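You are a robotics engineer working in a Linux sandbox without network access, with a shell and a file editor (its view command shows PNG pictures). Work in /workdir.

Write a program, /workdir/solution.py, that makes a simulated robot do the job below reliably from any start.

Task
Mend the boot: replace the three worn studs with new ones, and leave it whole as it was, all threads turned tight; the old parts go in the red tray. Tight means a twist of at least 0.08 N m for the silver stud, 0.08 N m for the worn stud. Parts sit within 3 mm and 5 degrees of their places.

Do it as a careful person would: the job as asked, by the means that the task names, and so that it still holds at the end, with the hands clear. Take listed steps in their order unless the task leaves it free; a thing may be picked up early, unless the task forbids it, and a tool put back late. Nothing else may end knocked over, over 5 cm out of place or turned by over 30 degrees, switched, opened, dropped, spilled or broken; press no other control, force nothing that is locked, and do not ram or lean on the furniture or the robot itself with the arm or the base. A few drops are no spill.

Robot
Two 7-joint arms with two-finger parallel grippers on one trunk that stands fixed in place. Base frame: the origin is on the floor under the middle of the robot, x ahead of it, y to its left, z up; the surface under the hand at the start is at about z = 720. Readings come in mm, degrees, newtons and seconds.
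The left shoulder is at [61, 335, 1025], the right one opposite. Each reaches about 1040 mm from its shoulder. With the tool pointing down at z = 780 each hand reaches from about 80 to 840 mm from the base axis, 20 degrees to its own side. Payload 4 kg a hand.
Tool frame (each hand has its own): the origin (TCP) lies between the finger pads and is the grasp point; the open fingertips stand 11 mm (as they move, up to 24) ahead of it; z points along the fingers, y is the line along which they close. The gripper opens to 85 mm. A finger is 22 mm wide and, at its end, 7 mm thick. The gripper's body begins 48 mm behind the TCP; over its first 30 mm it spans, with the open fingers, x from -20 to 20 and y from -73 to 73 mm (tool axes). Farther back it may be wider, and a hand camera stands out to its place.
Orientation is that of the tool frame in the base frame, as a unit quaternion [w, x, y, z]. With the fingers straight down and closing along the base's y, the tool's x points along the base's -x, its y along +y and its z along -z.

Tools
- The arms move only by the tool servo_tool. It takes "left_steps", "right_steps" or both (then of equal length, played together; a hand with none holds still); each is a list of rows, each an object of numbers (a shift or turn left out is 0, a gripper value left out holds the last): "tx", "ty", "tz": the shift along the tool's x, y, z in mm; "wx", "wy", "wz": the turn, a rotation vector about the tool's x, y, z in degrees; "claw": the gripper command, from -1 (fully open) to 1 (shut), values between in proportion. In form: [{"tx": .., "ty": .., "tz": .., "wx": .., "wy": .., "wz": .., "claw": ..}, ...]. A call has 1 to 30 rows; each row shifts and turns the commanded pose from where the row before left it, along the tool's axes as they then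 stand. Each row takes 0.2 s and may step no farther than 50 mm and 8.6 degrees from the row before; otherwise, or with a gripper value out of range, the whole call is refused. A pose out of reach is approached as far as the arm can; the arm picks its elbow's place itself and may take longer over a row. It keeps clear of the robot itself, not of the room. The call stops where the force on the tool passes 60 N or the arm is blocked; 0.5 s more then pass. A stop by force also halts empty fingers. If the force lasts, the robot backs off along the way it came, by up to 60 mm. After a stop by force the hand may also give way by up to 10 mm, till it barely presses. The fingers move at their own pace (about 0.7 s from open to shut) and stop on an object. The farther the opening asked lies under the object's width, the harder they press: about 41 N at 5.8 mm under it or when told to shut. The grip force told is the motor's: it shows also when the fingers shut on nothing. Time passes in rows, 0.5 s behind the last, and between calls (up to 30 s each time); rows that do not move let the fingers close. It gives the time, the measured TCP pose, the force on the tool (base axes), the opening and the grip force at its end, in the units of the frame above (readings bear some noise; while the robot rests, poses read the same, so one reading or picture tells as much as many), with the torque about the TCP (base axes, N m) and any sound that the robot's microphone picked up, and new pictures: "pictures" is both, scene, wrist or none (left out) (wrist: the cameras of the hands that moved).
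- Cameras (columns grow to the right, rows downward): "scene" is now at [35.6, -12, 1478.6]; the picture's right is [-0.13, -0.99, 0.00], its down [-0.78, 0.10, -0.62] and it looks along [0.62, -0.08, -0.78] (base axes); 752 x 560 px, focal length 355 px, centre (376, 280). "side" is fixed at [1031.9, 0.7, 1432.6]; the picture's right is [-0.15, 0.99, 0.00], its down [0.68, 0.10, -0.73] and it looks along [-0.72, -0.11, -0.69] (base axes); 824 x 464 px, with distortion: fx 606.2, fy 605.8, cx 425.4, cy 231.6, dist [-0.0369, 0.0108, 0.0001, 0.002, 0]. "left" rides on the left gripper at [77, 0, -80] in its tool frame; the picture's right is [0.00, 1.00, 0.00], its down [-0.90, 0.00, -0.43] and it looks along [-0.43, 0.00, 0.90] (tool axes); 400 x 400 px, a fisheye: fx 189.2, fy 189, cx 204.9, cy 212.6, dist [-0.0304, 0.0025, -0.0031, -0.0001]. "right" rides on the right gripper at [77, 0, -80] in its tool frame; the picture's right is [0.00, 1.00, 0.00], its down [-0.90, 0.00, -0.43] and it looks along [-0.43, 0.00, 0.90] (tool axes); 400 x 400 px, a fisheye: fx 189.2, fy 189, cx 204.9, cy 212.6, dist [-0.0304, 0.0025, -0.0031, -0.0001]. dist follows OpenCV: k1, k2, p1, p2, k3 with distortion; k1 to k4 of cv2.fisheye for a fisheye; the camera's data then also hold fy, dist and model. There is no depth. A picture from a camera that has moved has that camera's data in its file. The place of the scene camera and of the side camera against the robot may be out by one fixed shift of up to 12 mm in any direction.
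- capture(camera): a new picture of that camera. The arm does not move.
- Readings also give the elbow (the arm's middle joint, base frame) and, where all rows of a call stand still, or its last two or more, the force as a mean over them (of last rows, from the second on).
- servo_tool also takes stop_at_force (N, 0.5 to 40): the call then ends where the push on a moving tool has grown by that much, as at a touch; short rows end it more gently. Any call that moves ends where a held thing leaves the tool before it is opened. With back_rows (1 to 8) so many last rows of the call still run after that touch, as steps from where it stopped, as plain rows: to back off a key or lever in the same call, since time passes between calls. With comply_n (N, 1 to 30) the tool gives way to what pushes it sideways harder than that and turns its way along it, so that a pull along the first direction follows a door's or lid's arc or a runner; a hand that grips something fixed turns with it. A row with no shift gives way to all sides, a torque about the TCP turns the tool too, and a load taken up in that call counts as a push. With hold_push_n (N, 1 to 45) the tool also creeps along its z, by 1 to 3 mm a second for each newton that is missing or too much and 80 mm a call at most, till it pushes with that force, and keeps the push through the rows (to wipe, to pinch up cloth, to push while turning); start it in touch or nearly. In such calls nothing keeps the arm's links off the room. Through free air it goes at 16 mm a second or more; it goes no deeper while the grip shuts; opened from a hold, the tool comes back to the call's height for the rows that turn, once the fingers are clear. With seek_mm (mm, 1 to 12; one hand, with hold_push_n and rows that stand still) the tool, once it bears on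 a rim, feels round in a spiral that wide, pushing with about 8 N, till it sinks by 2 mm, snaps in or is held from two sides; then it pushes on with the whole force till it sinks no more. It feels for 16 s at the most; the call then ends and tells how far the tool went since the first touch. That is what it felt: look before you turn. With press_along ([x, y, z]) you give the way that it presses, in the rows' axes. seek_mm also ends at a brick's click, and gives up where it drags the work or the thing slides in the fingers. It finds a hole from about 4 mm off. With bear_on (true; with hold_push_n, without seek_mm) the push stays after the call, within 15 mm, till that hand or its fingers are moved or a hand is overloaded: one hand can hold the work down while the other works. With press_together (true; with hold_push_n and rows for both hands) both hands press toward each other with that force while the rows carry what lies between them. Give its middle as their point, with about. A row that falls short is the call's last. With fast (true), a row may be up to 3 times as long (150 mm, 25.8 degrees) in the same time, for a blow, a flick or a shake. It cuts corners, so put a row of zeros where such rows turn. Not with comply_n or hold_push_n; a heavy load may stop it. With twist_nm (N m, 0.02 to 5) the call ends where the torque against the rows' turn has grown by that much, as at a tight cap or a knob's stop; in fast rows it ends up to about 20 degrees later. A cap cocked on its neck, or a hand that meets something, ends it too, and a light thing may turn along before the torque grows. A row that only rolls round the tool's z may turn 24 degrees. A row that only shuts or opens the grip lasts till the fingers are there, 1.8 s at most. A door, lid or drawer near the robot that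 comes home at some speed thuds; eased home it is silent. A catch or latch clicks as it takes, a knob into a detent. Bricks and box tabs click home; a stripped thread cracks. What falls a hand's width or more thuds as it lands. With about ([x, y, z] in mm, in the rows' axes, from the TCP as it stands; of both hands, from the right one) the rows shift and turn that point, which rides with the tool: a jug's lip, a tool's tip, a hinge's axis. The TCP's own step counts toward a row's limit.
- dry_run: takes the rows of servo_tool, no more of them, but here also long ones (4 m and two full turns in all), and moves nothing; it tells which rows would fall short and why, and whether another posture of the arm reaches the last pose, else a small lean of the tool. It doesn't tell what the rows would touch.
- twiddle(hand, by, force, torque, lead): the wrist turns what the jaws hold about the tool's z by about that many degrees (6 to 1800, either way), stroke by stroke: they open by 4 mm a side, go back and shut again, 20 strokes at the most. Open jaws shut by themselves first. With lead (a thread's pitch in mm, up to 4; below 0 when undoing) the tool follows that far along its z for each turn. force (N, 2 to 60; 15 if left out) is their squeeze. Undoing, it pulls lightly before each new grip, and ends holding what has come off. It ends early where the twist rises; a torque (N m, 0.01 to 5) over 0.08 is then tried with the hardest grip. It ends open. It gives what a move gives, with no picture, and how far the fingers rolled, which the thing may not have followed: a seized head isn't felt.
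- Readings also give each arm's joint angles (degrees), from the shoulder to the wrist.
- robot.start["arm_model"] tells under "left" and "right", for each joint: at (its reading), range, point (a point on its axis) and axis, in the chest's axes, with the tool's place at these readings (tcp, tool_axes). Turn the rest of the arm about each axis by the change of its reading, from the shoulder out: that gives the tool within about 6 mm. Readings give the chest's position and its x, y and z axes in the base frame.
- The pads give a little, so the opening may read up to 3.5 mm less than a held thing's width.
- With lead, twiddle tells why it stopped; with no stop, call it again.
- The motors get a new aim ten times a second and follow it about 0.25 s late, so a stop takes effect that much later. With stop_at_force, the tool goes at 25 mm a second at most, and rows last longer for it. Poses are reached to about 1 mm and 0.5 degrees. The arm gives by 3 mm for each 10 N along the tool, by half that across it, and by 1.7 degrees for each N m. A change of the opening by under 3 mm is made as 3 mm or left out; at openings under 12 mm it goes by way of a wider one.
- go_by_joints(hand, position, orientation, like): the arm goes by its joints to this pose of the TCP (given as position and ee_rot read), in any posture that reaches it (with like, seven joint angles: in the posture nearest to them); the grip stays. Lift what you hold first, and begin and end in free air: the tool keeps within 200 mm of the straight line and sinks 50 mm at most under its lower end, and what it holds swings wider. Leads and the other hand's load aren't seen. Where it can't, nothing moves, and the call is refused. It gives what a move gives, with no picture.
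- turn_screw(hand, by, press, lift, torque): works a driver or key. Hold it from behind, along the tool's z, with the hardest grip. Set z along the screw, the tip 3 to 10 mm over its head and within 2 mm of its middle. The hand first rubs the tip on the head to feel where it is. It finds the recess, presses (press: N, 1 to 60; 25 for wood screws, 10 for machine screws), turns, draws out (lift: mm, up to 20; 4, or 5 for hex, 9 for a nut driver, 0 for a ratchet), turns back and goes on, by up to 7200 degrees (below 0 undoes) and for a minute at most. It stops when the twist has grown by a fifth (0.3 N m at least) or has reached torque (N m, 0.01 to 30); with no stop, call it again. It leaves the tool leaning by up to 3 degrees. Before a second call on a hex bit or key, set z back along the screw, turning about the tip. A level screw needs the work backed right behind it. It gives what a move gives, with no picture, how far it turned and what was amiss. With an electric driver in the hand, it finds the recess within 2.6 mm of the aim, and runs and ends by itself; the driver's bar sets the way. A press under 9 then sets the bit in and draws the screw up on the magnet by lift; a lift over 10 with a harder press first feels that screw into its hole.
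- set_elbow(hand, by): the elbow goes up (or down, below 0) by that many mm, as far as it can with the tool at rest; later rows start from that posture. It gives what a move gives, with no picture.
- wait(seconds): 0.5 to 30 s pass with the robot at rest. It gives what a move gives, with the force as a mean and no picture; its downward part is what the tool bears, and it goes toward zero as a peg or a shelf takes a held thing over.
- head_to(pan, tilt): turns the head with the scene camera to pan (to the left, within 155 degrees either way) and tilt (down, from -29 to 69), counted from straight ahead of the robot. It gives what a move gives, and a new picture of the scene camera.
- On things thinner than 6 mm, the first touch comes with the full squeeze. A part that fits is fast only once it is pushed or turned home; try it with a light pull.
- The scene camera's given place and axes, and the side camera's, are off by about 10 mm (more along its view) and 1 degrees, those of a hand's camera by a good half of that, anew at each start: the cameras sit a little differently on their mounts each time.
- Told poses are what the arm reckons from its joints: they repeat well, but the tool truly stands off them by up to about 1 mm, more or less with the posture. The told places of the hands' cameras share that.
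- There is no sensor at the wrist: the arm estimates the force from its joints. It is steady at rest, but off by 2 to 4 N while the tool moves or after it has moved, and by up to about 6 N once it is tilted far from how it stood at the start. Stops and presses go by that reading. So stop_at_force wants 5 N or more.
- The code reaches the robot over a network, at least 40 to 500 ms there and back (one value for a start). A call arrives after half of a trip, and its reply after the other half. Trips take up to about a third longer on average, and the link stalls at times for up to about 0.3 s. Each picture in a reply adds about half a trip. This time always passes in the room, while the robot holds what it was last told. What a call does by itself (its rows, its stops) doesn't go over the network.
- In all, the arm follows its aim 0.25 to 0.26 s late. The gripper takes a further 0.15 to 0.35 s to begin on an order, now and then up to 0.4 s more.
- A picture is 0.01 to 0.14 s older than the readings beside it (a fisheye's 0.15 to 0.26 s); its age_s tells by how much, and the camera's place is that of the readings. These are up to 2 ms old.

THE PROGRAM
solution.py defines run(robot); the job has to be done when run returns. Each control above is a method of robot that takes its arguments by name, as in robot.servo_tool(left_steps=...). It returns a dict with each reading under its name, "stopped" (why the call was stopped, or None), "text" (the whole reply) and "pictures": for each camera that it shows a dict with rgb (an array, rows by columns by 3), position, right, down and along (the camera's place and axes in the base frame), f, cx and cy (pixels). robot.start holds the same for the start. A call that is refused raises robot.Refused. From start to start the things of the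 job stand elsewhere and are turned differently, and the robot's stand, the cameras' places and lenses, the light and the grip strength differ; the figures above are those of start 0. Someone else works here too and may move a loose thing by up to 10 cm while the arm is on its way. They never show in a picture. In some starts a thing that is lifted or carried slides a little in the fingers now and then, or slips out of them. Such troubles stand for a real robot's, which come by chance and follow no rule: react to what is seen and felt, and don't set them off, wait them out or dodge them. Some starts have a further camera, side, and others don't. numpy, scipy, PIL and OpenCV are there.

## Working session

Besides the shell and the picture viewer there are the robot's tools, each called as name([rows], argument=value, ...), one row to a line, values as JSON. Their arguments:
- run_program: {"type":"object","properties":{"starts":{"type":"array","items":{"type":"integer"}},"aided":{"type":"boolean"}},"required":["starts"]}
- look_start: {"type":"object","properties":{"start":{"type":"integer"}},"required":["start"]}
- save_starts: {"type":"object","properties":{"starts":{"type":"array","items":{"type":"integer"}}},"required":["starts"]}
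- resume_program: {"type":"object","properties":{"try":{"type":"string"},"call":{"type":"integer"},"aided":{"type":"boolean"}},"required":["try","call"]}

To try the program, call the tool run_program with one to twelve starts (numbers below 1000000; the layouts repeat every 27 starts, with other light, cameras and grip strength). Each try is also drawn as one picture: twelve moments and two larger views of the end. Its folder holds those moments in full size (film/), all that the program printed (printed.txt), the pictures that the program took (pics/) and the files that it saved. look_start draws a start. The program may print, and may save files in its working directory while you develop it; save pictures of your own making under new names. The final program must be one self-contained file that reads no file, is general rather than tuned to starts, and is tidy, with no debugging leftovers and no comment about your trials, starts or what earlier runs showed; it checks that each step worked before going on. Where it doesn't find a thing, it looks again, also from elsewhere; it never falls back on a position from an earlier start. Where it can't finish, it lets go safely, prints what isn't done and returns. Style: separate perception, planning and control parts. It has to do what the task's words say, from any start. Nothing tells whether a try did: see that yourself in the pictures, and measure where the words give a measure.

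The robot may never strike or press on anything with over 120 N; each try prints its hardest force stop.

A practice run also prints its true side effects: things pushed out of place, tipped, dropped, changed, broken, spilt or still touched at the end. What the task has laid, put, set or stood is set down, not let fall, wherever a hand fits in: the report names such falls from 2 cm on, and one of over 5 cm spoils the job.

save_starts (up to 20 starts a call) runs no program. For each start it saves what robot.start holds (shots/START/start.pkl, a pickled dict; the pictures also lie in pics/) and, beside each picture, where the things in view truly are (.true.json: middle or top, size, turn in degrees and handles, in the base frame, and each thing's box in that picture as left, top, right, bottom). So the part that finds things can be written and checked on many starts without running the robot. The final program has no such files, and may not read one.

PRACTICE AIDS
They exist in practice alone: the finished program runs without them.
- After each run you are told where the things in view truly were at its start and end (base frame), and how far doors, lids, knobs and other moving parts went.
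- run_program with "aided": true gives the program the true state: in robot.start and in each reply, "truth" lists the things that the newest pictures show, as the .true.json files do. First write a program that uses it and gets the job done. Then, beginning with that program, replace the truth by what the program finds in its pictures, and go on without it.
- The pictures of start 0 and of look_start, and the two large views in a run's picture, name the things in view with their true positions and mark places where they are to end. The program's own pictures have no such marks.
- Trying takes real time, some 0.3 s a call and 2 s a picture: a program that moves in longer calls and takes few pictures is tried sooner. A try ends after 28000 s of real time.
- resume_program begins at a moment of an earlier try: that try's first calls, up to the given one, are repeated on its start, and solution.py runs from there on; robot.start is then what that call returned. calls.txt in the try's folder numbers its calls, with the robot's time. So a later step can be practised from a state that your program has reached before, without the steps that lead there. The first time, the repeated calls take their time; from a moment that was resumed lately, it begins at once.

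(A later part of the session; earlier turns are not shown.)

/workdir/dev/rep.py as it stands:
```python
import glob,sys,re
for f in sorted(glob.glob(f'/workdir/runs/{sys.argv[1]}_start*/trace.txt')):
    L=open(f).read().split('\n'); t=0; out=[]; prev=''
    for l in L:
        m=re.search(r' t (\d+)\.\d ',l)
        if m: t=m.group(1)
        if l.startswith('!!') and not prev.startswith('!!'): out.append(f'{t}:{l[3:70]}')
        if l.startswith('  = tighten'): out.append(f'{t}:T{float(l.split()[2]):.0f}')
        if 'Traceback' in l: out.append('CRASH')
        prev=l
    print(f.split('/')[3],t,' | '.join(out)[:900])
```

run_program(starts=[0,3,7,56,58,59,60,69,64,70], aided=true)

```text
start 0: the program ran to its end; ended at 1873 s after 789 calls; force stops 0; side effects: none; picture: runs/019_start0/film.png
truly, at the start (base frame, mm): silver stud middle [590.0, -254.0, 737.0], turned 157.0 degrees; silver stud middle [686.0, 93.0, 858.0], turned -90.0 degrees; silver stud middle [634.0, -50.0, 858.0], turned -90.0 degrees; silver stud middle [575.0, -180.0, 737.0], turned 28.0 degrees; silver stud middle [482.0, -22.0, 737.0], turned 119.0 degrees; silver stud middle [693.0, -107.0, 858.0], turned -90.0 degrees; worn stud middle [644.0, 93.0, 856.0], turned -90.0 degrees; worn stud middle [693.0, -50.0, 856.0], turned -90.0 degrees; worn stud middle [641.0, -107.0, 856.0], turned -90.0 degrees; stud tray top [528.0, 79.0, 733.0], turned -21.0 degrees; red tray middle [528.0, 79.0, 740.0], turned -21.0 degrees; blue football boot middle [665.0, -15.0, 790.0], turned -90.0 degrees; stud changing board middle [615.0, -15.0, 730.0], turned -90.0 degrees; new rubber outsole middle [620.0, 320.0, 731.0], turned -180.0 degrees
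truly, at the end (base frame, mm): silver stud middle [693.0, -48.0, 858.0], turned -73.0 degrees; silver stud middle [687.0, 95.0, 858.0], turned -90.0 degrees; silver stud middle [634.0, -48.0, 858.0], turned -90.0 degrees; silver stud middle [641.0, -105.0, 858.0], turned 106.0 degrees; silver stud middle [645.0, 95.0, 858.0], turned 61.0 degrees; silver stud middle [693.0, -105.0, 858.0], turned -90.0 degrees; worn stud middle [569.0, 59.0, 741.0], turned -111.0 degrees; worn stud middle [559.0, 74.0, 741.0], turned -115.0 degrees; worn stud middle [505.0, 86.0, 741.0], turned 65.0 degrees; stud tray top [528.0, 80.0, 733.0], turned -21.0 degrees; lasted black shoe middle [515.0, 590.0, 786.0], turned -90.0 degrees; soling cradle middle [515.0, 590.0, 754.0], turned -90.0 degrees; new rubber outsole middle [620.0, 320.0, 731.0], turned -180.0 degrees
Setback: the hand touched something too early.
Setback: the hand touched something too early.
Setback: the hand touched something too early.
Setback: the fingers shut to 0 mm, which is not a stud.
Setback: the fingers shut to 0 mm, which is not a stud.
Setback: the stud is no longer where it was.
Setback: the worn stud is not where it was seen.
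Setback: the worn stud is not where it was seen.
Setback: the fingers shut to 0 mm, which is not a stud.
Setback: the fingers shut to 0 mm, which is not a stud.
Not done: stray

start 3: the program ran to its end; ended at 1179 s after 489 calls; force stops 0; side effects: none; picture: runs/019_start3/film.png
truly, at the start (base frame, mm): silver stud middle [454.0, -349.0, 728.0], turned 174.0 degrees; silver stud middle [564.0, -543.0, 858.0], turned 90.0 degrees; silver stud middle [616.0, -400.0, 858.0], turned 90.0 degrees; silver stud middle [644.0, -186.0, 737.0], turned 161.0 degrees; silver stud middle [706.0, -372.0, 737.0], turned 71.0 degrees; silver stud middle [557.0, -343.0, 858.0], turned 90.0 degrees; worn stud middle [606.0, -543.0, 856.0], turned 90.0 degrees; worn stud middle [557.0, -400.0, 856.0], turned 90.0 degrees; worn stud middle [609.0, -343.0, 856.0], turned 90.0 degrees; stud tray top [728.0, -461.0, 733.0], turned 36.0 degrees; blue football boot middle [585.0, -435.0, 790.0], turned 90.0 degrees; new rubber outsole middle [630.0, -770.0, 731.0], turned 0.0 degrees; order sheet middle [330.0, -840.0, 720.0], its own corners [[231.0, -777.0, 720.0], [220.0, -881.0, 720.0], [429.0, -903.0, 720.0], [440.0, -799.0, 721.0]], 100% lying open; stud changing board middle [635.0, -435.0, 730.0], turned 90.0 degrees
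truly, at the end (base frame, mm): silver stud middle [604.0, -545.0, 858.0], turned -57.0 degrees; silver stud middle [562.0, -545.0, 858.0], turned 90.0 degrees; silver stud middle [614.0, -402.0, 858.0], turned 90.0 degrees; silver stud middle [607.0, -345.0, 858.0], turned 82.0 degrees; silver stud middle [555.0, -402.0, 858.0], turned 77.0 degrees; silver stud middle [555.0, -345.0, 858.0], turned 90.0 degrees; worn stud middle [727.0, -461.0, 742.0], turned -54.0 degrees; worn stud middle [751.0, -444.0, 742.0], turned -53.0 degrees; worn stud middle [702.0, -478.0, 742.0], turned -54.0 degrees; stud tray top [727.0, -462.0, 733.0], turned 36.0 degrees; blue football boot middle [583.0, -437.0, 790.0], turned 90.0 degrees; stud changing board middle [634.0, -436.0, 730.0], turned 90.0 degrees; red tray middle [727.0, -462.0, 740.0], turned 36.0 degrees; new rubber outsole middle [630.0, -770.0, 731.0], turned 0.0 degrees

start 7: the program ran to its end; ended at 1377 s after 572 calls; force stops 0; side effects: none; picture: runs/019_start7/film.png
truly, at the start (base frame, mm): silver stud middle [737.0, -336.0, 737.0], turned 177.0 degrees; silver stud middle [736.0, -7.0, 858.0], turned -90.0 degrees; silver stud middle [684.0, -150.0, 858.0], turned -90.0 degrees; silver stud middle [648.0, -386.0, 728.0], turned 178.0 degrees; silver stud middle [485.0, -248.0, 730.0], turned 176.0 degrees; silver stud middle [743.0, -207.0, 858.0], turned -90.0 degrees; worn stud middle [694.0, -7.0, 856.0], turned -90.0 degrees; worn stud middle [743.0, -150.0, 856.0], turned -90.0 degrees; worn stud middle [691.0, -207.0, 856.0], turned -90.0 degrees; stud tray top [565.0, 55.0, 733.0], turned -90.0 degrees
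truly, at the end (base frame, mm): silver stud middle [692.0, -204.0, 858.0], turned -86.0 degrees; silver stud middle [737.0, -4.0, 858.0], turned -90.0 degrees; silver stud middle [685.0, -147.0, 858.0], turned -90.0 degrees; silver stud middle [695.0, -4.0, 858.0], turned -158.0 degrees; silver stud middle [744.0, -147.0, 858.0], turned 99.0 degrees; silver stud middle [744.0, -204.0, 858.0], turned -90.0 degrees; worn stud middle [569.0, 58.0, 741.0], turned -115.0 degrees; worn stud middle [566.0, 27.0, 742.0], turned -180.0 degrees; worn stud middle [566.0, 87.0, 742.0], turned -180.0 degrees; stud tray top [566.0, 56.0, 733.0], turned -90.0 degrees; lasted black shoe middle [565.0, 490.0, 786.0], turned -90.0 degrees; soling cradle middle [565.0, 490.0, 754.0], turned -90.0 degrees; brown leather quarter middle [710.0, 703.0, 721.0], turned 90.0 degrees
Setback: the new stud is not where it was seen.

start 56: the program ran to its end; ended at 1191 s after 495 calls; force stops 0; side effects: none; picture: runs/019_start56/film.png
truly, at the start (base frame, mm): silver stud middle [582.0, -177.0, 737.0], turned 51.0 degrees; silver stud middle [686.0, 93.0, 858.0], turned -90.0 degrees; silver stud middle [634.0, -50.0, 858.0], turned -90.0 degrees; silver stud middle [492.0, -273.0, 738.0], turned -172.0 degrees; silver stud middle [460.0, -193.0, 738.0], turned -172.0 degrees; silver stud middle [693.0, -107.0, 858.0], turned -90.0 degrees; worn stud middle [644.0, 93.0, 856.0], turned -90.0 degrees; worn stud middle [693.0, -50.0, 856.0], turned -90.0 degrees; worn stud middle [641.0, -107.0, 856.0], turned -90.0 degrees; stud tray top [516.0, 68.0, 733.0], turned -142.0 degrees; red tray middle [516.0, 68.0, 740.0], turned -142.0 degrees; blue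 football boot middle [665.0, -15.0, 790.0], turned -90.0 degrees
truly, at the end (base frame, mm): silver stud middle [640.0, -107.0, 858.0], turned 44.0 degrees; silver stud middle [687.0, 93.0, 858.0], turned -90.0 degrees; silver stud middle [633.0, -50.0, 858.0], turned -90.0 degrees; silver stud middle [645.0, 93.0, 858.0], turned -178.0 degrees; silver stud middle [692.0, -50.0, 858.0], turned -71.0 degrees; silver stud middle [692.0, -107.0, 858.0], turned -90.0 degrees; worn stud middle [518.0, 68.0, 742.0], turned 128.0 degrees; worn stud middle [492.0, 47.0, 742.0], turned 128.0 degrees; worn stud middle [540.0, 85.0, 742.0], turned 128.0 degrees; stud tray top [516.0, 68.0, 733.0], turned -142.0 degrees; lasted black shoe middle [515.0, 590.0, 786.0], turned -90.0 degrees; soling cradle middle [515.0, 590.0, 754.0], turned -90.0 degrees; new rubber outsole middle [620.0, 320.0, 731.0], turned -180.0 degrees

start 58: the program ran to its end; ended at 1527 s after 744 calls; force stops 0; side effects: none; picture: runs/019_start58/film.png
truly, at the start (base frame, mm): silver stud middle [520.0, -206.0, 737.0], turned 83.0 degrees; silver stud middle [686.0, 143.0, 858.0], turned -90.0 degrees; silver stud middle [634.0, 0.0, 858.0], turned -90.0 degrees; silver stud middle [767.0, 76.0, 737.0], turned -62.0 degrees; silver stud middle [624.0, -136.0, 737.0], turned -34.0 degrees; silver stud middle [693.0, -57.0, 858.0], turned -90.0 degrees; worn stud middle [644.0, 143.0, 856.0], turned -90.0 degrees; worn stud middle [693.0, 0.0, 856.0], turned -90.0 degrees; worn stud middle [641.0, -57.0, 856.0], turned -90.0 degrees; stud tray top [512.0, 72.0, 733.0], turned 127.0 degrees; red tray middle [512.0, 72.0, 740.0], turned 127.0 degrees; blue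 football boot middle [665.0, 35.0, 790.0], turned -90.0 degrees
truly, at the end (base frame, mm): silver stud middle [640.0, -59.0, 858.0], turned -72.0 degrees; silver stud middle [686.0, 141.0, 858.0], turned -90.0 degrees; silver stud middle [633.0, -2.0, 858.0], turned -90.0 degrees; silver stud middle [931.0, 81.0, 728.0], turned -144.0 degrees; silver stud middle [692.0, -2.0, 858.0], turned 83.0 degrees; silver stud middle [692.0, -59.0, 858.0], turned -90.0 degrees; worn stud middle [644.0, 141.0, 856.0], turned -90.0 degrees; worn stud middle [532.0, 50.0, 741.0], turned -78.0 degrees; worn stud middle [496.0, 93.0, 742.0], turned -144.0 degrees; stud tray top [512.0, 71.0, 733.0], turned 127.0 degrees; lasted black shoe middle [515.0, 640.0, 786.0], turned -90.0 degrees; soling cradle middle [515.0, 640.0, 754.0], turned -90.0 degrees; new rubber outsole middle [620.0, 370.0, 731.0], turned -180.0 degrees
Setback: the stud slipped out of the fingers.
Setback: the hand found nothing to touch.
Setback: the stud is no longer where it was.
Setback: the hand found nothing to touch.
Setback: the hand found nothing to touch.
Setback: the hand found nothing to touch.
Setback: the hand found nothing to touch.
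Setback: the hand found nothing to touch.
Setback: the hand found nothing to touch.
Setback: the stud slipped out of the fingers.
Setback: no new stud is to be seen.
Not done: 4

start 59: the program ran to its end; ended at 1243 s after 514 calls; force stops 0; side effects: none; picture: runs/019_start59/film.png
truly, at the start (base frame, mm): silver stud middle [522.0, 71.0, 737.0], turned 155.0 degrees; silver stud middle [686.0, 93.0, 858.0], turned -90.0 degrees; silver stud middle [634.0, -50.0, 858.0], turned -90.0 degrees; silver stud middle [495.0, -14.0, 738.0], turned 58.0 degrees; silver stud middle [576.0, -151.0, 737.0], turned 55.0 degrees; silver stud middle [693.0, -107.0, 858.0], turned -90.0 degrees; worn stud middle [644.0, 93.0, 856.0], turned -90.0 degrees; worn stud middle [693.0, -50.0, 856.0], turned -90.0 degrees; worn stud middle [641.0, -107.0, 856.0], turned -90.0 degrees; stud tray top [515.0, 155.0, 733.0], turned -90.0 degrees; blue football boot middle [665.0, -15.0, 790.0], turned -90.0 degrees; red tray middle [515.0, 155.0, 740.0], turned -90.0 degrees; stud changing board middle [615.0, -15.0, 730.0], turned -90.0 degrees
truly, at the end (base frame, mm): silver stud middle [694.0, -48.0, 858.0], turned -71.0 degrees; silver stud middle [686.0, 95.0, 858.0], turned -90.0 degrees; silver stud middle [635.0, -49.0, 858.0], turned -90.0 degrees; silver stud middle [644.0, 94.0, 858.0], turned 61.0 degrees; silver stud middle [642.0, -106.0, 858.0], turned -75.0 degrees; silver stud middle [694.0, -105.0, 858.0], turned -90.0 degrees; worn stud middle [514.0, 155.0, 742.0], turned 0.0 degrees; worn stud middle [515.0, 126.0, 742.0], turned 180.0 degrees; worn stud middle [515.0, 186.0, 742.0], turned -180.0 degrees; stud tray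 top [515.0, 156.0, 733.0], turned -90.0 degrees; lasted black shoe middle [515.0, 590.0, 786.0], turned -90.0 degrees; soling cradle middle [515.0, 590.0, 754.0], turned -90.0 degrees; new rubber outsole middle [620.0, 320.0, 731.0], turned -180.0 degrees

start 60: the program ran to its end; ended at 1360 s after 530 calls; force stops 0; side effects: none; picture: runs/019_start60/film.png
truly, at the start (base frame, mm): silver stud middle [447.0, -367.0, 728.0], turned -137.0 degrees; silver stud middle [564.0, -543.0, 858.0], turned 90.0 degrees; silver stud middle [616.0, -400.0, 858.0], turned 90.0 degrees; silver stud middle [508.0, -391.0, 737.0], turned -68.0 degrees; silver stud middle [671.0, -514.0, 737.0], turned -72.0 degrees; silver stud middle [557.0, -343.0, 858.0], turned 90.0 degrees; worn stud middle [606.0, -543.0, 856.0], turned 90.0 degrees; worn stud middle [557.0, -400.0, 856.0], turned 90.0 degrees; worn stud middle [609.0, -343.0, 856.0], turned 90.0 degrees; stud tray top [735.0, -605.0, 733.0], turned 90.0 degrees; blue football boot middle [585.0, -435.0, 790.0], turned 90.0 degrees; stud changing board middle [635.0, -435.0, 730.0], turned 90.0 degrees; red tray middle [735.0, -605.0, 740.0], turned 90.0 degrees; new rubber outsole middle [630.0, -770.0, 731.0], turned 0.0 degrees
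truly, at the end (base frame, mm): silver stud middle [611.0, -346.0, 858.0], turned -38.0 degrees; silver stud middle [566.0, -546.0, 858.0], turned 90.0 degrees; silver stud middle [618.0, -403.0, 858.0], turned 90.0 degrees; silver stud middle [608.0, -546.0, 858.0], turned 2.0 degrees; silver stud middle [559.0, -403.0, 858.0], turned 76.0 degrees; silver stud middle [559.0, -346.0, 858.0], turned 90.0 degrees; worn stud middle [736.0, -604.0, 741.0], turned 180.0 degrees; worn stud middle [737.0, -577.0, 742.0], turned 180.0 degrees; worn stud middle [736.0, -635.0, 741.0], turned 180.0 degrees; stud tray top [736.0, -606.0, 733.0], turned 90.0 degrees; blue football boot middle [587.0, -438.0, 790.0], turned 90.0 degrees; stud changing board middle [636.0, -436.0, 730.0], turned 90.0 degrees; red tray middle [736.0, -606.0, 740.0], turned 90.0 degrees; new rubber outsole middle [630.0, -770.0, 731.0], turned 0.0 degrees
Setback: there is no room for the hand at the next pose.
Setback: there is no room for the hand at the next pose.

start 69: the program ran to its end; ended at 1296 s after 560 calls; force stops 0; side effects: none; picture: runs/019_start69/film.png
truly, at the start (base frame, mm): silver stud middle [629.0, -235.0, 737.0], turned 140.0 degrees; silver stud middle [834.0, -207.0, 858.0], turned -135.0 degrees; silver stud middle [696.0, -272.0, 858.0], turned -135.0 degrees; silver stud middle [677.0, -440.0, 737.0], turned -54.0 degrees; silver stud middle [720.0, -423.0, 737.0], turned 171.0 degrees; silver stud middle [697.0, -354.0, 858.0], turned -135.0 degrees; worn stud middle [804.0, -178.0, 856.0], turned -135.0 degrees; worn stud middle [737.0, -313.0, 856.0], turned -135.0 degrees; worn stud middle [660.0, -317.0, 856.0], turned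 -135.0 degrees; stud tray top [711.0, -94.0, 733.0], turned -133.0 degrees
truly, at the end (base frame, mm): silver stud middle [662.0, -317.0, 858.0], turned 85.0 degrees; silver stud middle [835.0, -207.0, 858.0], turned -135.0 degrees; silver stud middle [698.0, -272.0, 858.0], turned -135.0 degrees; silver stud middle [806.0, -178.0, 858.0], turned 67.0 degrees; silver stud middle [739.0, -313.0, 858.0], turned 87.0 degrees; silver stud middle [699.0, -354.0, 858.0], turned -135.0 degrees; worn stud middle [709.0, -93.0, 741.0], turned 73.0 degrees; worn stud middle [692.0, -117.0, 742.0], turned 77.0 degrees; worn stud middle [733.0, -73.0, 742.0], turned 77.0 degrees; stud tray top [712.0, -94.0, 733.0], turned -133.0 degrees

start 64: the program ran to its end; ended at 1228 s after 529 calls; force stops 0; side effects: none; picture: runs/019_start64/film.png
truly, at the start (base frame, mm): silver stud middle [532.0, -55.0, 737.0], turned 61.0 degrees; silver stud middle [686.0, 93.0, 858.0], turned -90.0 degrees; silver stud middle [634.0, -50.0, 858.0], turned -90.0 degrees; silver stud middle [757.0, 11.0, 737.0], turned 81.0 degrees; silver stud middle [576.0, -245.0, 737.0], turned -31.0 degrees; silver stud middle [693.0, -107.0, 858.0], turned -90.0 degrees; worn stud middle [644.0, 93.0, 856.0], turned -90.0 degrees; worn stud middle [693.0, -50.0, 856.0], turned -90.0 degrees; worn stud middle [641.0, -107.0, 856.0], turned -90.0 degrees; stud tray top [515.0, 155.0, 733.0], turned -90.0 degrees; red tray middle [515.0, 155.0, 740.0], turned -90.0 degrees; blue football boot middle [665.0, -15.0, 790.0], turned -90.0 degrees; stud changing board middle [615.0, -15.0, 730.0], turned -90.0 degrees
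truly, at the end (base frame, mm): silver stud middle [695.0, -50.0, 858.0], turned -73.0 degrees; silver stud middle [687.0, 93.0, 858.0], turned -90.0 degrees; silver stud middle [636.0, -51.0, 858.0], turned -90.0 degrees; silver stud middle [758.0, 11.0, 737.0], turned 81.0 degrees; silver stud middle [643.0, -108.0, 858.0], turned -75.0 degrees; silver stud middle [695.0, -107.0, 858.0], turned -90.0 degrees; worn stud middle [645.0, 92.0, 856.0], turned -90.0 degrees; worn stud middle [515.0, 124.0, 742.0], turned -180.0 degrees; worn stud middle [516.0, 185.0, 742.0], turned 180.0 degrees; stud tray top [516.0, 155.0, 733.0], turned -90.0 degrees; lasted black shoe middle [515.0, 590.0, 786.0], turned -90.0 degrees; soling cradle middle [515.0, 590.0, 754.0], turned -90.0 degrees; new rubber outsole middle [620.0, 320.0, 731.0], turned -180.0 degrees
Setback: the stud slipped out of the fingers.
Setback: there is no room to grip the stud.
Setback: there is no room to grip the stud.
Setback: there is no room for the hand at the next pose.
Setback: there is no room for the hand at the next pose.
Setback: there is no room for the hand at the next pose.
Setback: there is no room for the hand at the next pose.
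Setback: there is no room for the hand at the next pose.
Setback: there is no room for the hand at the next pose.
Setback: there is no room for the hand at the next pose.
Setback: there is no room for the hand at the next pose.
Not done: 4

start 70: the program ran to its end; ended at 1200 s after 510 calls; force stops 0; side effects: none; picture: runs/019_start70/film.png
truly, at the start (base frame, mm): silver stud middle [533.0, -273.0, 737.0], turned 110.0 degrees; silver stud middle [686.0, 93.0, 858.0], turned -90.0 degrees; silver stud middle [634.0, -50.0, 858.0], turned -90.0 degrees; silver stud middle [628.0, -187.0, 737.0], turned 26.0 degrees; silver stud middle [459.0, -209.0, 737.0], turned -152.0 degrees; silver stud middle [693.0, -107.0, 858.0], turned -90.0 degrees; worn stud middle [644.0, 93.0, 856.0], turned -90.0 degrees; worn stud middle [693.0, -50.0, 856.0], turned -90.0 degrees; worn stud middle [641.0, -107.0, 856.0], turned -90.0 degrees; stud tray top [515.0, 155.0, 733.0], turned -90.0 degrees; red tray middle [515.0, 155.0, 740.0], turned -90.0 degrees; blue football boot middle [665.0, -15.0, 790.0], turned -90.0 degrees; stud changing board middle [615.0, -15.0, 730.0], turned -90.0 degrees; new rubber outsole middle [620.0, 320.0, 731.0], turned -180.0 degrees
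truly, at the end (base frame, mm): silver stud middle [644.0, 92.0, 858.0], turned 120.0 degrees; silver stud middle [686.0, 92.0, 858.0], turned -90.0 degrees; silver stud middle [634.0, -51.0, 858.0], turned -90.0 degrees; silver stud middle [693.0, -51.0, 858.0], turned 107.0 degrees; silver stud middle [640.0, -108.0, 858.0], turned 105.0 degrees; silver stud middle [692.0, -108.0, 858.0], turned -90.0 degrees; worn stud middle [515.0, 155.0, 742.0], turned 1.0 degrees; worn stud middle [514.0, 124.0, 742.0], turned 180.0 degrees; worn stud middle [514.0, 184.0, 742.0], turned -180.0 degrees; stud tray top [515.0, 155.0, 733.0], turned -90.0 degrees; lasted black shoe middle [515.0, 590.0, 786.0], turned -90.0 degrees; soling cradle middle [515.0, 590.0, 754.0], turned -90.0 degrees; new rubber outsole middle [620.0, 320.0, 731.0], turned -180.0 degrees
```

```bash
cd /workdir; python dev/rep.py 019; f=runs/019_start58/trace.txt; n=$(grep -n "^!!" $f | head -1 | cut -d: -f1); sed -n "$((n-22)),$((n))p" $f | cut -c1-170; n=$(grep -n "^!! touch_down" $f | head -1 | cut -d: -f1); echo; sed -n "$((n-24)),$((n))p" $f | cut -c1-170
```

```text
019_start0 1872 451:T1328 | 839:T1360 | 1077:touch_down the hand touched something too early | 1116:touch_down the hand touched something too early | 1155:touch_down the hand touched something too early | 1347:T1360 | 1424:pick the fingers shut to 0 mm, which is not a stud | 1502:pick the fingers shut to 0 mm, which is not a stud | 1574:still_there the stud is no longer where it was | 1633:clear_stray the worn stud is not where it was seen | 1694:clear_stray the worn stud is not where it was seen | 1781:pick the fingers shut to 0 mm, which is not a stud | 1863:pick the fingers shut to 0 mm, which is not a stud
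019_start3 1178 416:T1360 | 784:T1329 | 1142:T1359
019_start56 1191 425:T1359 | 779:T1359 | 1157:T1359
019_start58 1526 409:T1360 | 764:bring_new the stud slipped out of the fingers | 867:touch_down the hand found nothing to touch | 1175:T1451 | 1221:still_there the stud is no longer where it was | 1294:touch_down the hand found nothing to touch | 1330:touch_down the hand found nothing to touch | 1366:touch_down the hand found nothing to touch | 1403:touch_down the hand found nothing to touch | 1440:touch_down the hand found nothing to touch | 1476:touch_down the hand found nothing to touch | 1485:survey the stud slipped out of the fingers | 1512:stand_new_stud no new stud is to be seen
019_start59 1242 445:T1360 | 835:T1356 | 1208:T1359
019_start60 1359 449:T1352 | 461:pick there is no room for the hand at the next pose | 875:T1360 | 887:pick there is no room for the hand at the next pose | 1323:T1352
019_start64 1228 101:lay_on_block the stud slipped out of the fingers | 479:T1360 | 498:plan_pick there is no room to grip the stud | 927:T1360 | 946:plan_pick there is no room to grip the stud | 981:examine there is no room for the hand at the next pose | 1014:examine there is no room for the hand at the next pose | 1047:examine there is no room for the hand at the next pose | 1080:examine there is no room for the hand at the next pose | 1113:examine there is no room for the hand at the next pose | 1146:examine there is no room for the hand at the next pose | 1179:examine there is no room for the hand at the next pose | 1213:examine there is no room for the hand at the next pose
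019_start69 1295 421:T1360 | 767:T1358 | 1259:T1539
019_start7 1377 87:examine_new the new stud is not where it was seen | 471:T1360 | 831:T1358 | 1341:T1538
019_start70 1200 411:T1356 | 802:T1359 | 1169:T1361
>> inspect_socket 3
  . servo r 16  t 739.3 [692.0, -27.7, 911.4] F [-1.6, -0.2, 1.1] Mz -0.13 g 36.4 J [19, 67, -40, 23, 37, 93, 54]  
  . servo r 18  t 743.8 [671.8, 10.1, 911.7] F [0.2, 0.4, 1.7] Mz -0.1 g 36.4 J [24, 65, -28, 25, 25, 91, -68]  
  = empty_socket (array([693. ,  -2.5, 853. ]), array([-1., -1.,  0.]))
>> bring_new 3
  = plan_turning Turning(lean=20, low=-32.34940773134812, high=87.65059226865188, offset=-4.0)
>> examine_new
>> examine new
  . servo r 13  t 747.7 [469.1, -103.9, 808.0] F [0.0, 0.7, 2.6] Mz -0.07 g 36.4 J [9, 43, -31, 100, 30, 46, -83]  
  . servo r 16  t 751.7 [488.1, -140.7, 807.8] F [-0.9, -0.1, 0.1] Mz -0.04 g 36.4 J [-10, 54, -58, 99, 53, 59, 13]  
  = fit_block (array([ 515.9, -116.6,  742. ]), -90.2, array([ 4.7, -0.9,  1.5, -0. , -0.3, -0. ]))
  = search  new [ 492.6 -116.1  753. ] h-3 t0 s0.80
  = search sunk new [ 491.4 -116.3  748. ] h47 t0 s1.27
  = examine new [ 490.9 -116.5  748. ] h47 t0 s1.27
  . servo r 11  t 756.1 [494.1, -119.6, 800.0] F [0.1, -0.8, -0.3] Mz -0.15 g 30.4 J [-19, 73, -75, 86, 51, 72, 79]  
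 > descend
  . servo r 7 {'stop_at_force': 14} t 758.1 [494.0, -119.6, 773.3] F [-0.6, -0.2, 2.1] Mz -0.14 g 30.4 J [-18, 75, -73, 87, 53, 70, 79]  
  . servo r 2  t 759.1 [494.3, -119.7, 772.6] F [-0.6, -0.4, 1.8] Mz -0.09 g 30.4 J [-18, 75, -73, 87, 53, 70, 79]  
  . servo r 2  t 760.2 [494.1, -119.7, 769.7] F [-0.5, -0.9, 0.8] Mz -0.18 g 30.4 J [-18, 75, -73, 87, 53, 70, 80]  
  . servo r 1  t 761.4 [494.0, -119.8, 769.7] F [-0.4, -1.0, 0.7] Mz -0.09 g 16.8 J [-18, 75, -73, 87, 53, 70, 80]  
  = held grip (array([-2.6,  0.1, 23.2]), 0) thought (array([-3.2,  0. , 22. ]), 0)
  . servo r 15  t 764.2 [602.8, -58.6, 917.4] F [-0.9, 0.6, 1.6] Mz -0.12 g 0.0 J [-7, 65, -74, 60, 44, 82, 63] stopped in row 10 (right hand): the held thing left the to
!! bring_new the stud slipped out of the fingers

>> lay_on_block
  = plan_laying [519.9 -90.7 770.1] f-177 lean0
  . servo r 7  t 838.5 [519.9, -90.3, 795.1] F [-0.6, 0.6, -1.4] Mz -0.13 g 22.4 J [0, 57, -52, 89, 50, 60, 118]  
  = held travel (array([ 4.8,  1.6, 19.1]), 95) thought (array([ 3.8,  0. , 18.8]), 93)
  . servo r 4 {'stop_at_force': 12} t 840.1 [519.8, -90.4, 780.5] F [-0.8, 0.5, 2.5] Mz 0.08 g 22.4 J [0, 58, -51, 89, 51, 58, 117]  
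  . servo r 17 {'stop_at_force': 6.0} t 844.0 [519.9, -89.9, 769.6] F [0.2, 0.4, 3.8] Mz -0.03 g 22.4 J [1, 59, -50, 89, 51, 57, 116] stopped in row 16 (right hand): the 
  = touch_down -0.5
  . servo r 4  t 845.8 [519.4, -90.8, 804.2] F [-0.2, -0.1, -0.3] Mz -0.15 g 31.6 J [0, 56, -52, 88, 49, 60, 118]  
>> examine_new
>> examine new
  . servo r 16  t 850.3 [513.9, -115.7, 810.6] F [0.4, 0.6, -0.1] Mz -0.09 g 36.0 J [7, 46, -30, 92, 28, 49, 36]  
  . servo r 16  t 854.3 [494.6, -79.1, 810.9] F [0.9, -1.4, -0.1] Mz -0.14 g 35.6 J [30, 41, 1, 93, -1, 45, -56]  
  = fit_block (array([ 516. , -115.9,  742. ]), -90.2, array([ 4.7, -0.9,  1.5, -0. , -0.3, -0. ]))
  = search  new [514.7 -89.2 750.3] h-71 t91 s1.22
  = examine new [514.7 -89.2 750.3] h-71 t91 s1.22
>> raise_stud
  . servo r 22  t 860.4 [521.0, -106.7, 788.7] F [-0.7, -0.8, 1.8] Mz -0.21 g 31.6 J [-34, 90, -70, 80, 18, 59, 97]  
>> still_there
  = follow new [514.4 -90.3 750.5] h-71 t91 s1.24
  . servo r 2  t 861.6 [521.1, -108.0, 785.5] F [0.8, -1.7, 1.3] Mz -0.1 g 32.0 J [-35, 90, -70, 81, 18, 58, 98]  
  . servo r 2  t 862.6 [520.2, -108.0, 785.5] F [1.7, -1.7, 1.2] Mz -0.03 g 32.0 J [-35, 90, -70, 81, 18, 58, 98]  
  . servo r 2  t 863.7 [520.8, -108.1, 786.4] F [-0.7, -2.0, 1.0] Mz -0.23 g 32.0 J [-35, 90, -70, 80, 18, 58, 97]  
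  . servo r 5 {'stop_at_force': 12} t 865.3 [521.0, -108.3, 768.0] F [0.8, -2.0, 3.9] Mz -0.05 g 31.6 J [-34, 91, -69, 80, 18, 58, 98]  
  . servo r 10 {'stop_at_force': 6.0} t 867.9 [521.0, -108.8, 761.9] F [0.2, -2.1, 8.9] Mz -0.1 g 31.6 J [-34, 92, -69, 79, 18, 58, 99]  
!! touch_down the hand found nothing to touch
```

```bash
cd /workdir && wc -l src/*.py && cat build.sh && cat src/00_head.py src/10_geometry.py src/20_view.py
```

```text
   61 src/00_head.py
  123 src/10_geometry.py
   92 src/20_view.py
  131 src/22_boot.py
  194 src/24_stud.py
  136 src/26_search.py
  201 src/30_room.py
  207 src/34_plans.py
  136 src/40_arm.py
  155 src/44_skills.py
  490 src/50_job.py
 1926 total
#!/bin/bash
# build.sh [hook files...]: joins src/*.py into lib.py, and lib.py plus hooks into solution.py
cd /workdir
python - "$@" <<'P'
import glob,sys
s='\n\n\n'.join(open(f).read().strip('\n') for f in sorted(glob.glob('src/*.py')))+'\n'
open('dev/lib.py','w').write(s)
if sys.argv[1:]!=['lib']:
    open('solution.py','w').write(s+''.join('\n\n'+open(f).read() for f in sys.argv[1:]))
P
"""Mend the boot: change its three worn studs for new ones.

The new studs lie about on their sides. Each is laid on the drilled block, taken from there with a leaning
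hand and stood in one of the block's holes, where it can be gripped from above and screwed into the boot.

Parts of this file: measures, geometry, perception, planning, control, and the job itself.
Lengths are in mm, angles in degrees, forces in N; places are in the robot's base frame unless said otherwise.
"""
import itertools
import math
from collections import Counter
from dataclasses import dataclass, field, replace

import cv2
import numpy as np
from scipy import ndimage
from scipy.optimize import least_squares, minimize
from scipy.spatial.transform import Rotation

# ======================================================================================================
# Measures of the things and of the robot
# ======================================================================================================

TABLE_ABOUT = 720.0                       # the true height is measured on the block
BOARD_TOP, PLATE_TOP, BLOCK_TOP, SOLE_TOP = 9.0, 17.0, 21.0, 132.0      # above the table

# In the boot's frame: x runs from heel to toe, z is up.
SOLE_WIDTHS = np.array([                  # x, least y, greatest y
    (-144, -9, 7), (-135, -23, 21), (-115, -33, 31), (-90, -35, 33), (-60, -34.5, 29.5), (-20, -36, 24),
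    (0, -39, 27), (30, -47, 39), (50, -49.5, 45.5), (80, -46, 46), (100, -39.5, 43), (120, -29, 33),
    (143, -12, 16)])
SOLE = np.vstack([SOLE_WIDTHS[:, [0, 1]], SOLE_WIDTHS[::-1, [0, 2]]])
SOCKETS = np.array([(92, -24.5), (92, 27.5), (35, -31.5), (35, 27.5), (-108, -21), (-108, 21)])
STRIPE = (-37.0, -4.0, 42.7, 8.0)         # boxes: middle x, middle y, half length, half width
PLATE = (0.0, 0.0, 121.0, 52.0)
BLOCK_FROM_BOOT = (150.0, -150.5)         # about; the boot's stand is loose on the board

# In the block's frame.
BLOCK = (0.0, 0.0, 75.0, 45.0)
BOARD = (-150.0, 100.0, 260.0, 165.0)
HOLES = np.array([(x, y, 0.0) for y in (-25, 25) for x in (-50, 0, 50)])

TRAY_HALF = (60.0, 45.0)
TRAY_RIM, TRAY_FLOOR, TRAY_WALL = 22.0, 4.0, 4.0

# A stud's frame: the origin is under the middle of its hexagon, z runs to its tip, x across two flats.
FLATS, CORNERS, HEX_HEIGHT = 17.0, 19.6, 9.0
PIN_LENGTH, PIN_RADIUS = 5.0, 2.2
CONE = {'new': (8.0, 7.0, 5.0), 'worn': (4.0, 7.3, 6.3)}      # length, radius at the hexagon, at the tip
THREAD_TURN = 1660.0                      # from the thread's mouth to the seat
WORN_STUDS = 3

UPPER_ARM, FOREARM, WRIST_TO_TCP = 420.8, 314.4, 309.5
REACH = 724.0                             # from shoulder to wrist, short of a straight arm
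FINGERTIP, PAD_HALF = 24.0, 11.0
FULLY_OPEN = 85.0
CAMERA = (77.0, 0.0, -80.0)               # in tool axes


class Trouble(Exception):
    """A step did not work out."""
# ======================================================================================================
# Geometry
# ======================================================================================================

UP = np.array([0.0, 0.0, 1.0])


def length(vectors):
    return np.linalg.norm(vectors, axis=-1)


def unit(vectors):
    return vectors / (length(vectors)[..., None] + 1e-12)


def spin(vector):
    """The rotation matrix of a rotation vector."""
    return cv2.Rodrigues(np.radians(np.asarray(vector, float)))[0]


def spin_vector(matrix):
    return Rotation.from_matrix(matrix).as_rotvec(degrees=True)


def level(angle):
    """The level unit vector with this azimuth."""
    return np.array([math.cos(math.radians(angle)), math.sin(math.radians(angle)), 0.0])


def azimuth(vector):
    return math.degrees(math.atan2(vector[1], vector[0]))


def angle_between(a, b):
    return math.degrees(math.acos(np.clip(unit(a) @ unit(b), -1, 1)))


def wrap(angle, period=360):
    return (angle + period / 2) % period - period / 2


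def apart(a, b):
    """Distance seen from above."""
    return length(np.asarray(a)[..., :2] - np.asarray(b)[..., :2])


def at_height(points, z):
    points = np.asarray(points, float)[..., :2]
    return np.concatenate([points, np.full(points.shape[:-1] + (1,), float(z))], axis=-1)


def box(x, y, half_x, half_y):
    return np.array([(x - half_x, y - half_y), (x + half_x, y - half_y),
                     (x + half_x, y + half_y), (x - half_x, y + half_y)])


def ring(radius, count=12, start=0.0):
    return radius * np.array([level(start + 360 * i / count)[:2] for i in range(count)])


def grid(xs, ys):
    return np.stack(np.meshgrid(xs, ys), axis=-1).astype(float)


class Pose:
    """A frame: its origin p and its axes, the columns of R."""

    def __init__(self, p, R):
        self.p, self.R = np.array(p, float), np.array(R, float)

    @classmethod
    def flat(cls, x, y, z, yaw):
        return cls((x, y, z), spin(yaw * UP))

    @property
    def yaw(self):
        return azimuth(self.R[:, 0])

    @property
    def z(self):
        return self.R[:, 2]

    def __call__(self, points):
        """From this frame into the base frame; points with two coordinates lie in its xy plane."""
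        points = np.asarray(points, float)
        return self.p + points @ self.R[:, :points.shape[-1]].T

    def __mul__(self, other):
        return Pose(self(other.p), self.R @ other.R)

    def local(self, points):
        return (points - self.p) @ self.R

    def inverse(self):
        return Pose(-self.p @ self.R, self.R.T)

    def shifted(self, by):
        return Pose(self.p + by, self.R)

    def turned(self, vector, about=None):
        about = self.p if about is None else about
        turn = spin(vector)
        return Pose(about + turn @ (self.p - about), turn @ self.R)

    def step_to(self, other):
        """The shift and the turn that lead to another pose, along this one's axes."""
        return self.local(other.p), spin_vector(self.R.T @ other.R)


def pointing(facing, lean=0.0, side_lean=0.0):
    """Axes of a tool that points down with its camera toward `facing`; a lean above 0 lifts the camera."""
    return spin(facing * UP) @ np.diag([1.0, -1.0, -1.0]) @ spin([0, lean, 0]) @ spin([side_lean, 0, 0])


def tool_with(point, at, R):
    """The tool pose with axes R that has `point` at the tool coordinates `at`."""
    return Pose(point - R @ np.asarray(at, float), R)


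def swing_and_facing(R):
    """Splits tool axes into a swing away from straight down and the facing before that swing."""
    swing = unit(np.cross(-UP, R[:, 2])) * angle_between(-UP, R[:, 2])
    return swing, azimuth(spin(-swing) @ R[:, 0])
# ======================================================================================================
# Perception: pictures
# ======================================================================================================

class View:
    """A picture and the camera that took it.

    `mount` is the camera's error on its mount (a shift and a turn along its own axes); it is shared by
    all pictures of one camera. `tool` and `gap` tell where the gripper was, for a hand's camera.
    """

    def __init__(self, picture, mount=None, tool=None, gap=FULLY_OPEN):
        self.rgb = picture['rgb'].astype(np.float32)
        self.told = Pose(picture['position'], np.array([picture[k] for k in ('right', 'down', 'along')]).T)
        self.focal = np.array([picture['f'], picture.get('fy', picture['f'])])
        self.centre = np.array([picture['cx'], picture['cy']])
        self.fisheye = picture['dist'] if picture.get('model') == 'fisheye' else None
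        self.tool, self.gap = tool, gap
        self.remount(np.zeros(6) if mount is None else mount)

    def remount(self, mount):
        self.camera = self.told * Pose(mount[:3], spin(mount[3:]))
        self.derived = {}

    def project(self, points):
        seen = self.camera.local(points)
        across = length(seen[..., :2]) + 1e-9
        angle = np.arctan2(across, seen[..., 2])
        if self.fisheye is None:
            radius = np.tan(np.minimum(angle, 1.5))
        else:
            angle = np.minimum(angle, 1.5)
            radius = angle * np.polyval([*self.fisheye[::-1], 1], angle ** 2)
        return self.centre + self.focal * seen[..., :2] * (radius / across)[..., None]

    def sample(self, image, points):
        """The values of an image of this view where it shows the points."""
        return lookup(image, self.project(points))

    def layer(self, make):
        """An image derived from this one by `make`, computed once."""
        if make not in self.derived:
            self.derived[make] = make(self)
        return self.derived[make]

    def shows(self, points):
        return self.sample(self.layer(open_part), points) > 0.99

    def pixel_size(self, point):
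        return length(point - self.camera.p) / self.focal[0]


def lookup(image, pixels):
    flat = pixels.reshape(-1, 2).astype(np.float32)
    values = cv2.remap(image, np.resize(flat, (len(flat) // 512 + 1, 512, 2)), None, cv2.INTER_LINEAR)
    return values.reshape(-1, *image.shape[2:])[:len(flat)].reshape(pixels.shape[:-1] + image.shape[2:])


def open_part(view):
    """1 where the picture shows the room, 0 on its rim and on the gripper."""
    mask = np.zeros(view.rgb.shape[:2], np.uint8)
    mask[2:-2, 2:-2] = 1
    if view.fisheye is not None:
        rows, columns = np.indices(mask.shape)
        mask[np.hypot(columns - view.centre[0], rows - view.centre[1]) > view.focal[0] * 1.0] = 0
    if view.tool is not None:
        for part in gripper_parts(view.gap):
            outline = cv2.convexHull(view.project(view.tool(part)).round().astype(np.int32))
            cv2.fillConvexPoly(mask, outline, 0)
            cv2.polylines(mask, [outline], True, 0, 3)
    return mask.astype(np.float32)


def gripper_parts(gap):
    """The corners of the convex pieces of the gripper, in tool axes: four below and four above."""
    half = gap / 2
    tip = FINGERTIP - 13 * max(0.0, (gap - 36) / (FULLY_OPEN - 36)) ** 2
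    finger = [(tip, PAD_HALF, half, half + 7.5), (tip - 7, 12, half, half + 14), (tip - 38, 13, half, half + 15),
              (tip - 51, 20, min(half, 20), min(half + 32, 70)), (-66, 20, 10, max(65, min(half + 32, 73)))]
    body = [(-48, 20, 0, 40), (-66, 30, 0, 45), (-90, 36, 0, 42)]
    return [np.array([(x * half_x, side * y, z) for z, half_x, *ys in pair for y in ys for x in (-1, 1)])
            for sections in (finger, body) for pair in zip(sections, sections[1:]) for side in (-1, 1)]


def blur(image, sigma):
    return cv2.GaussianBlur(image, (0, 0), sigma)


def drawn(shape, pixels, value=1.0, onto=None):
    """A polygon filled into an image; its corners are given in pixels."""
    onto = np.zeros(shape, np.float32) if onto is None else onto
    return cv2.fillPoly(onto, [np.round(pixels * 16).astype(np.int32)], value, shift=4)
```

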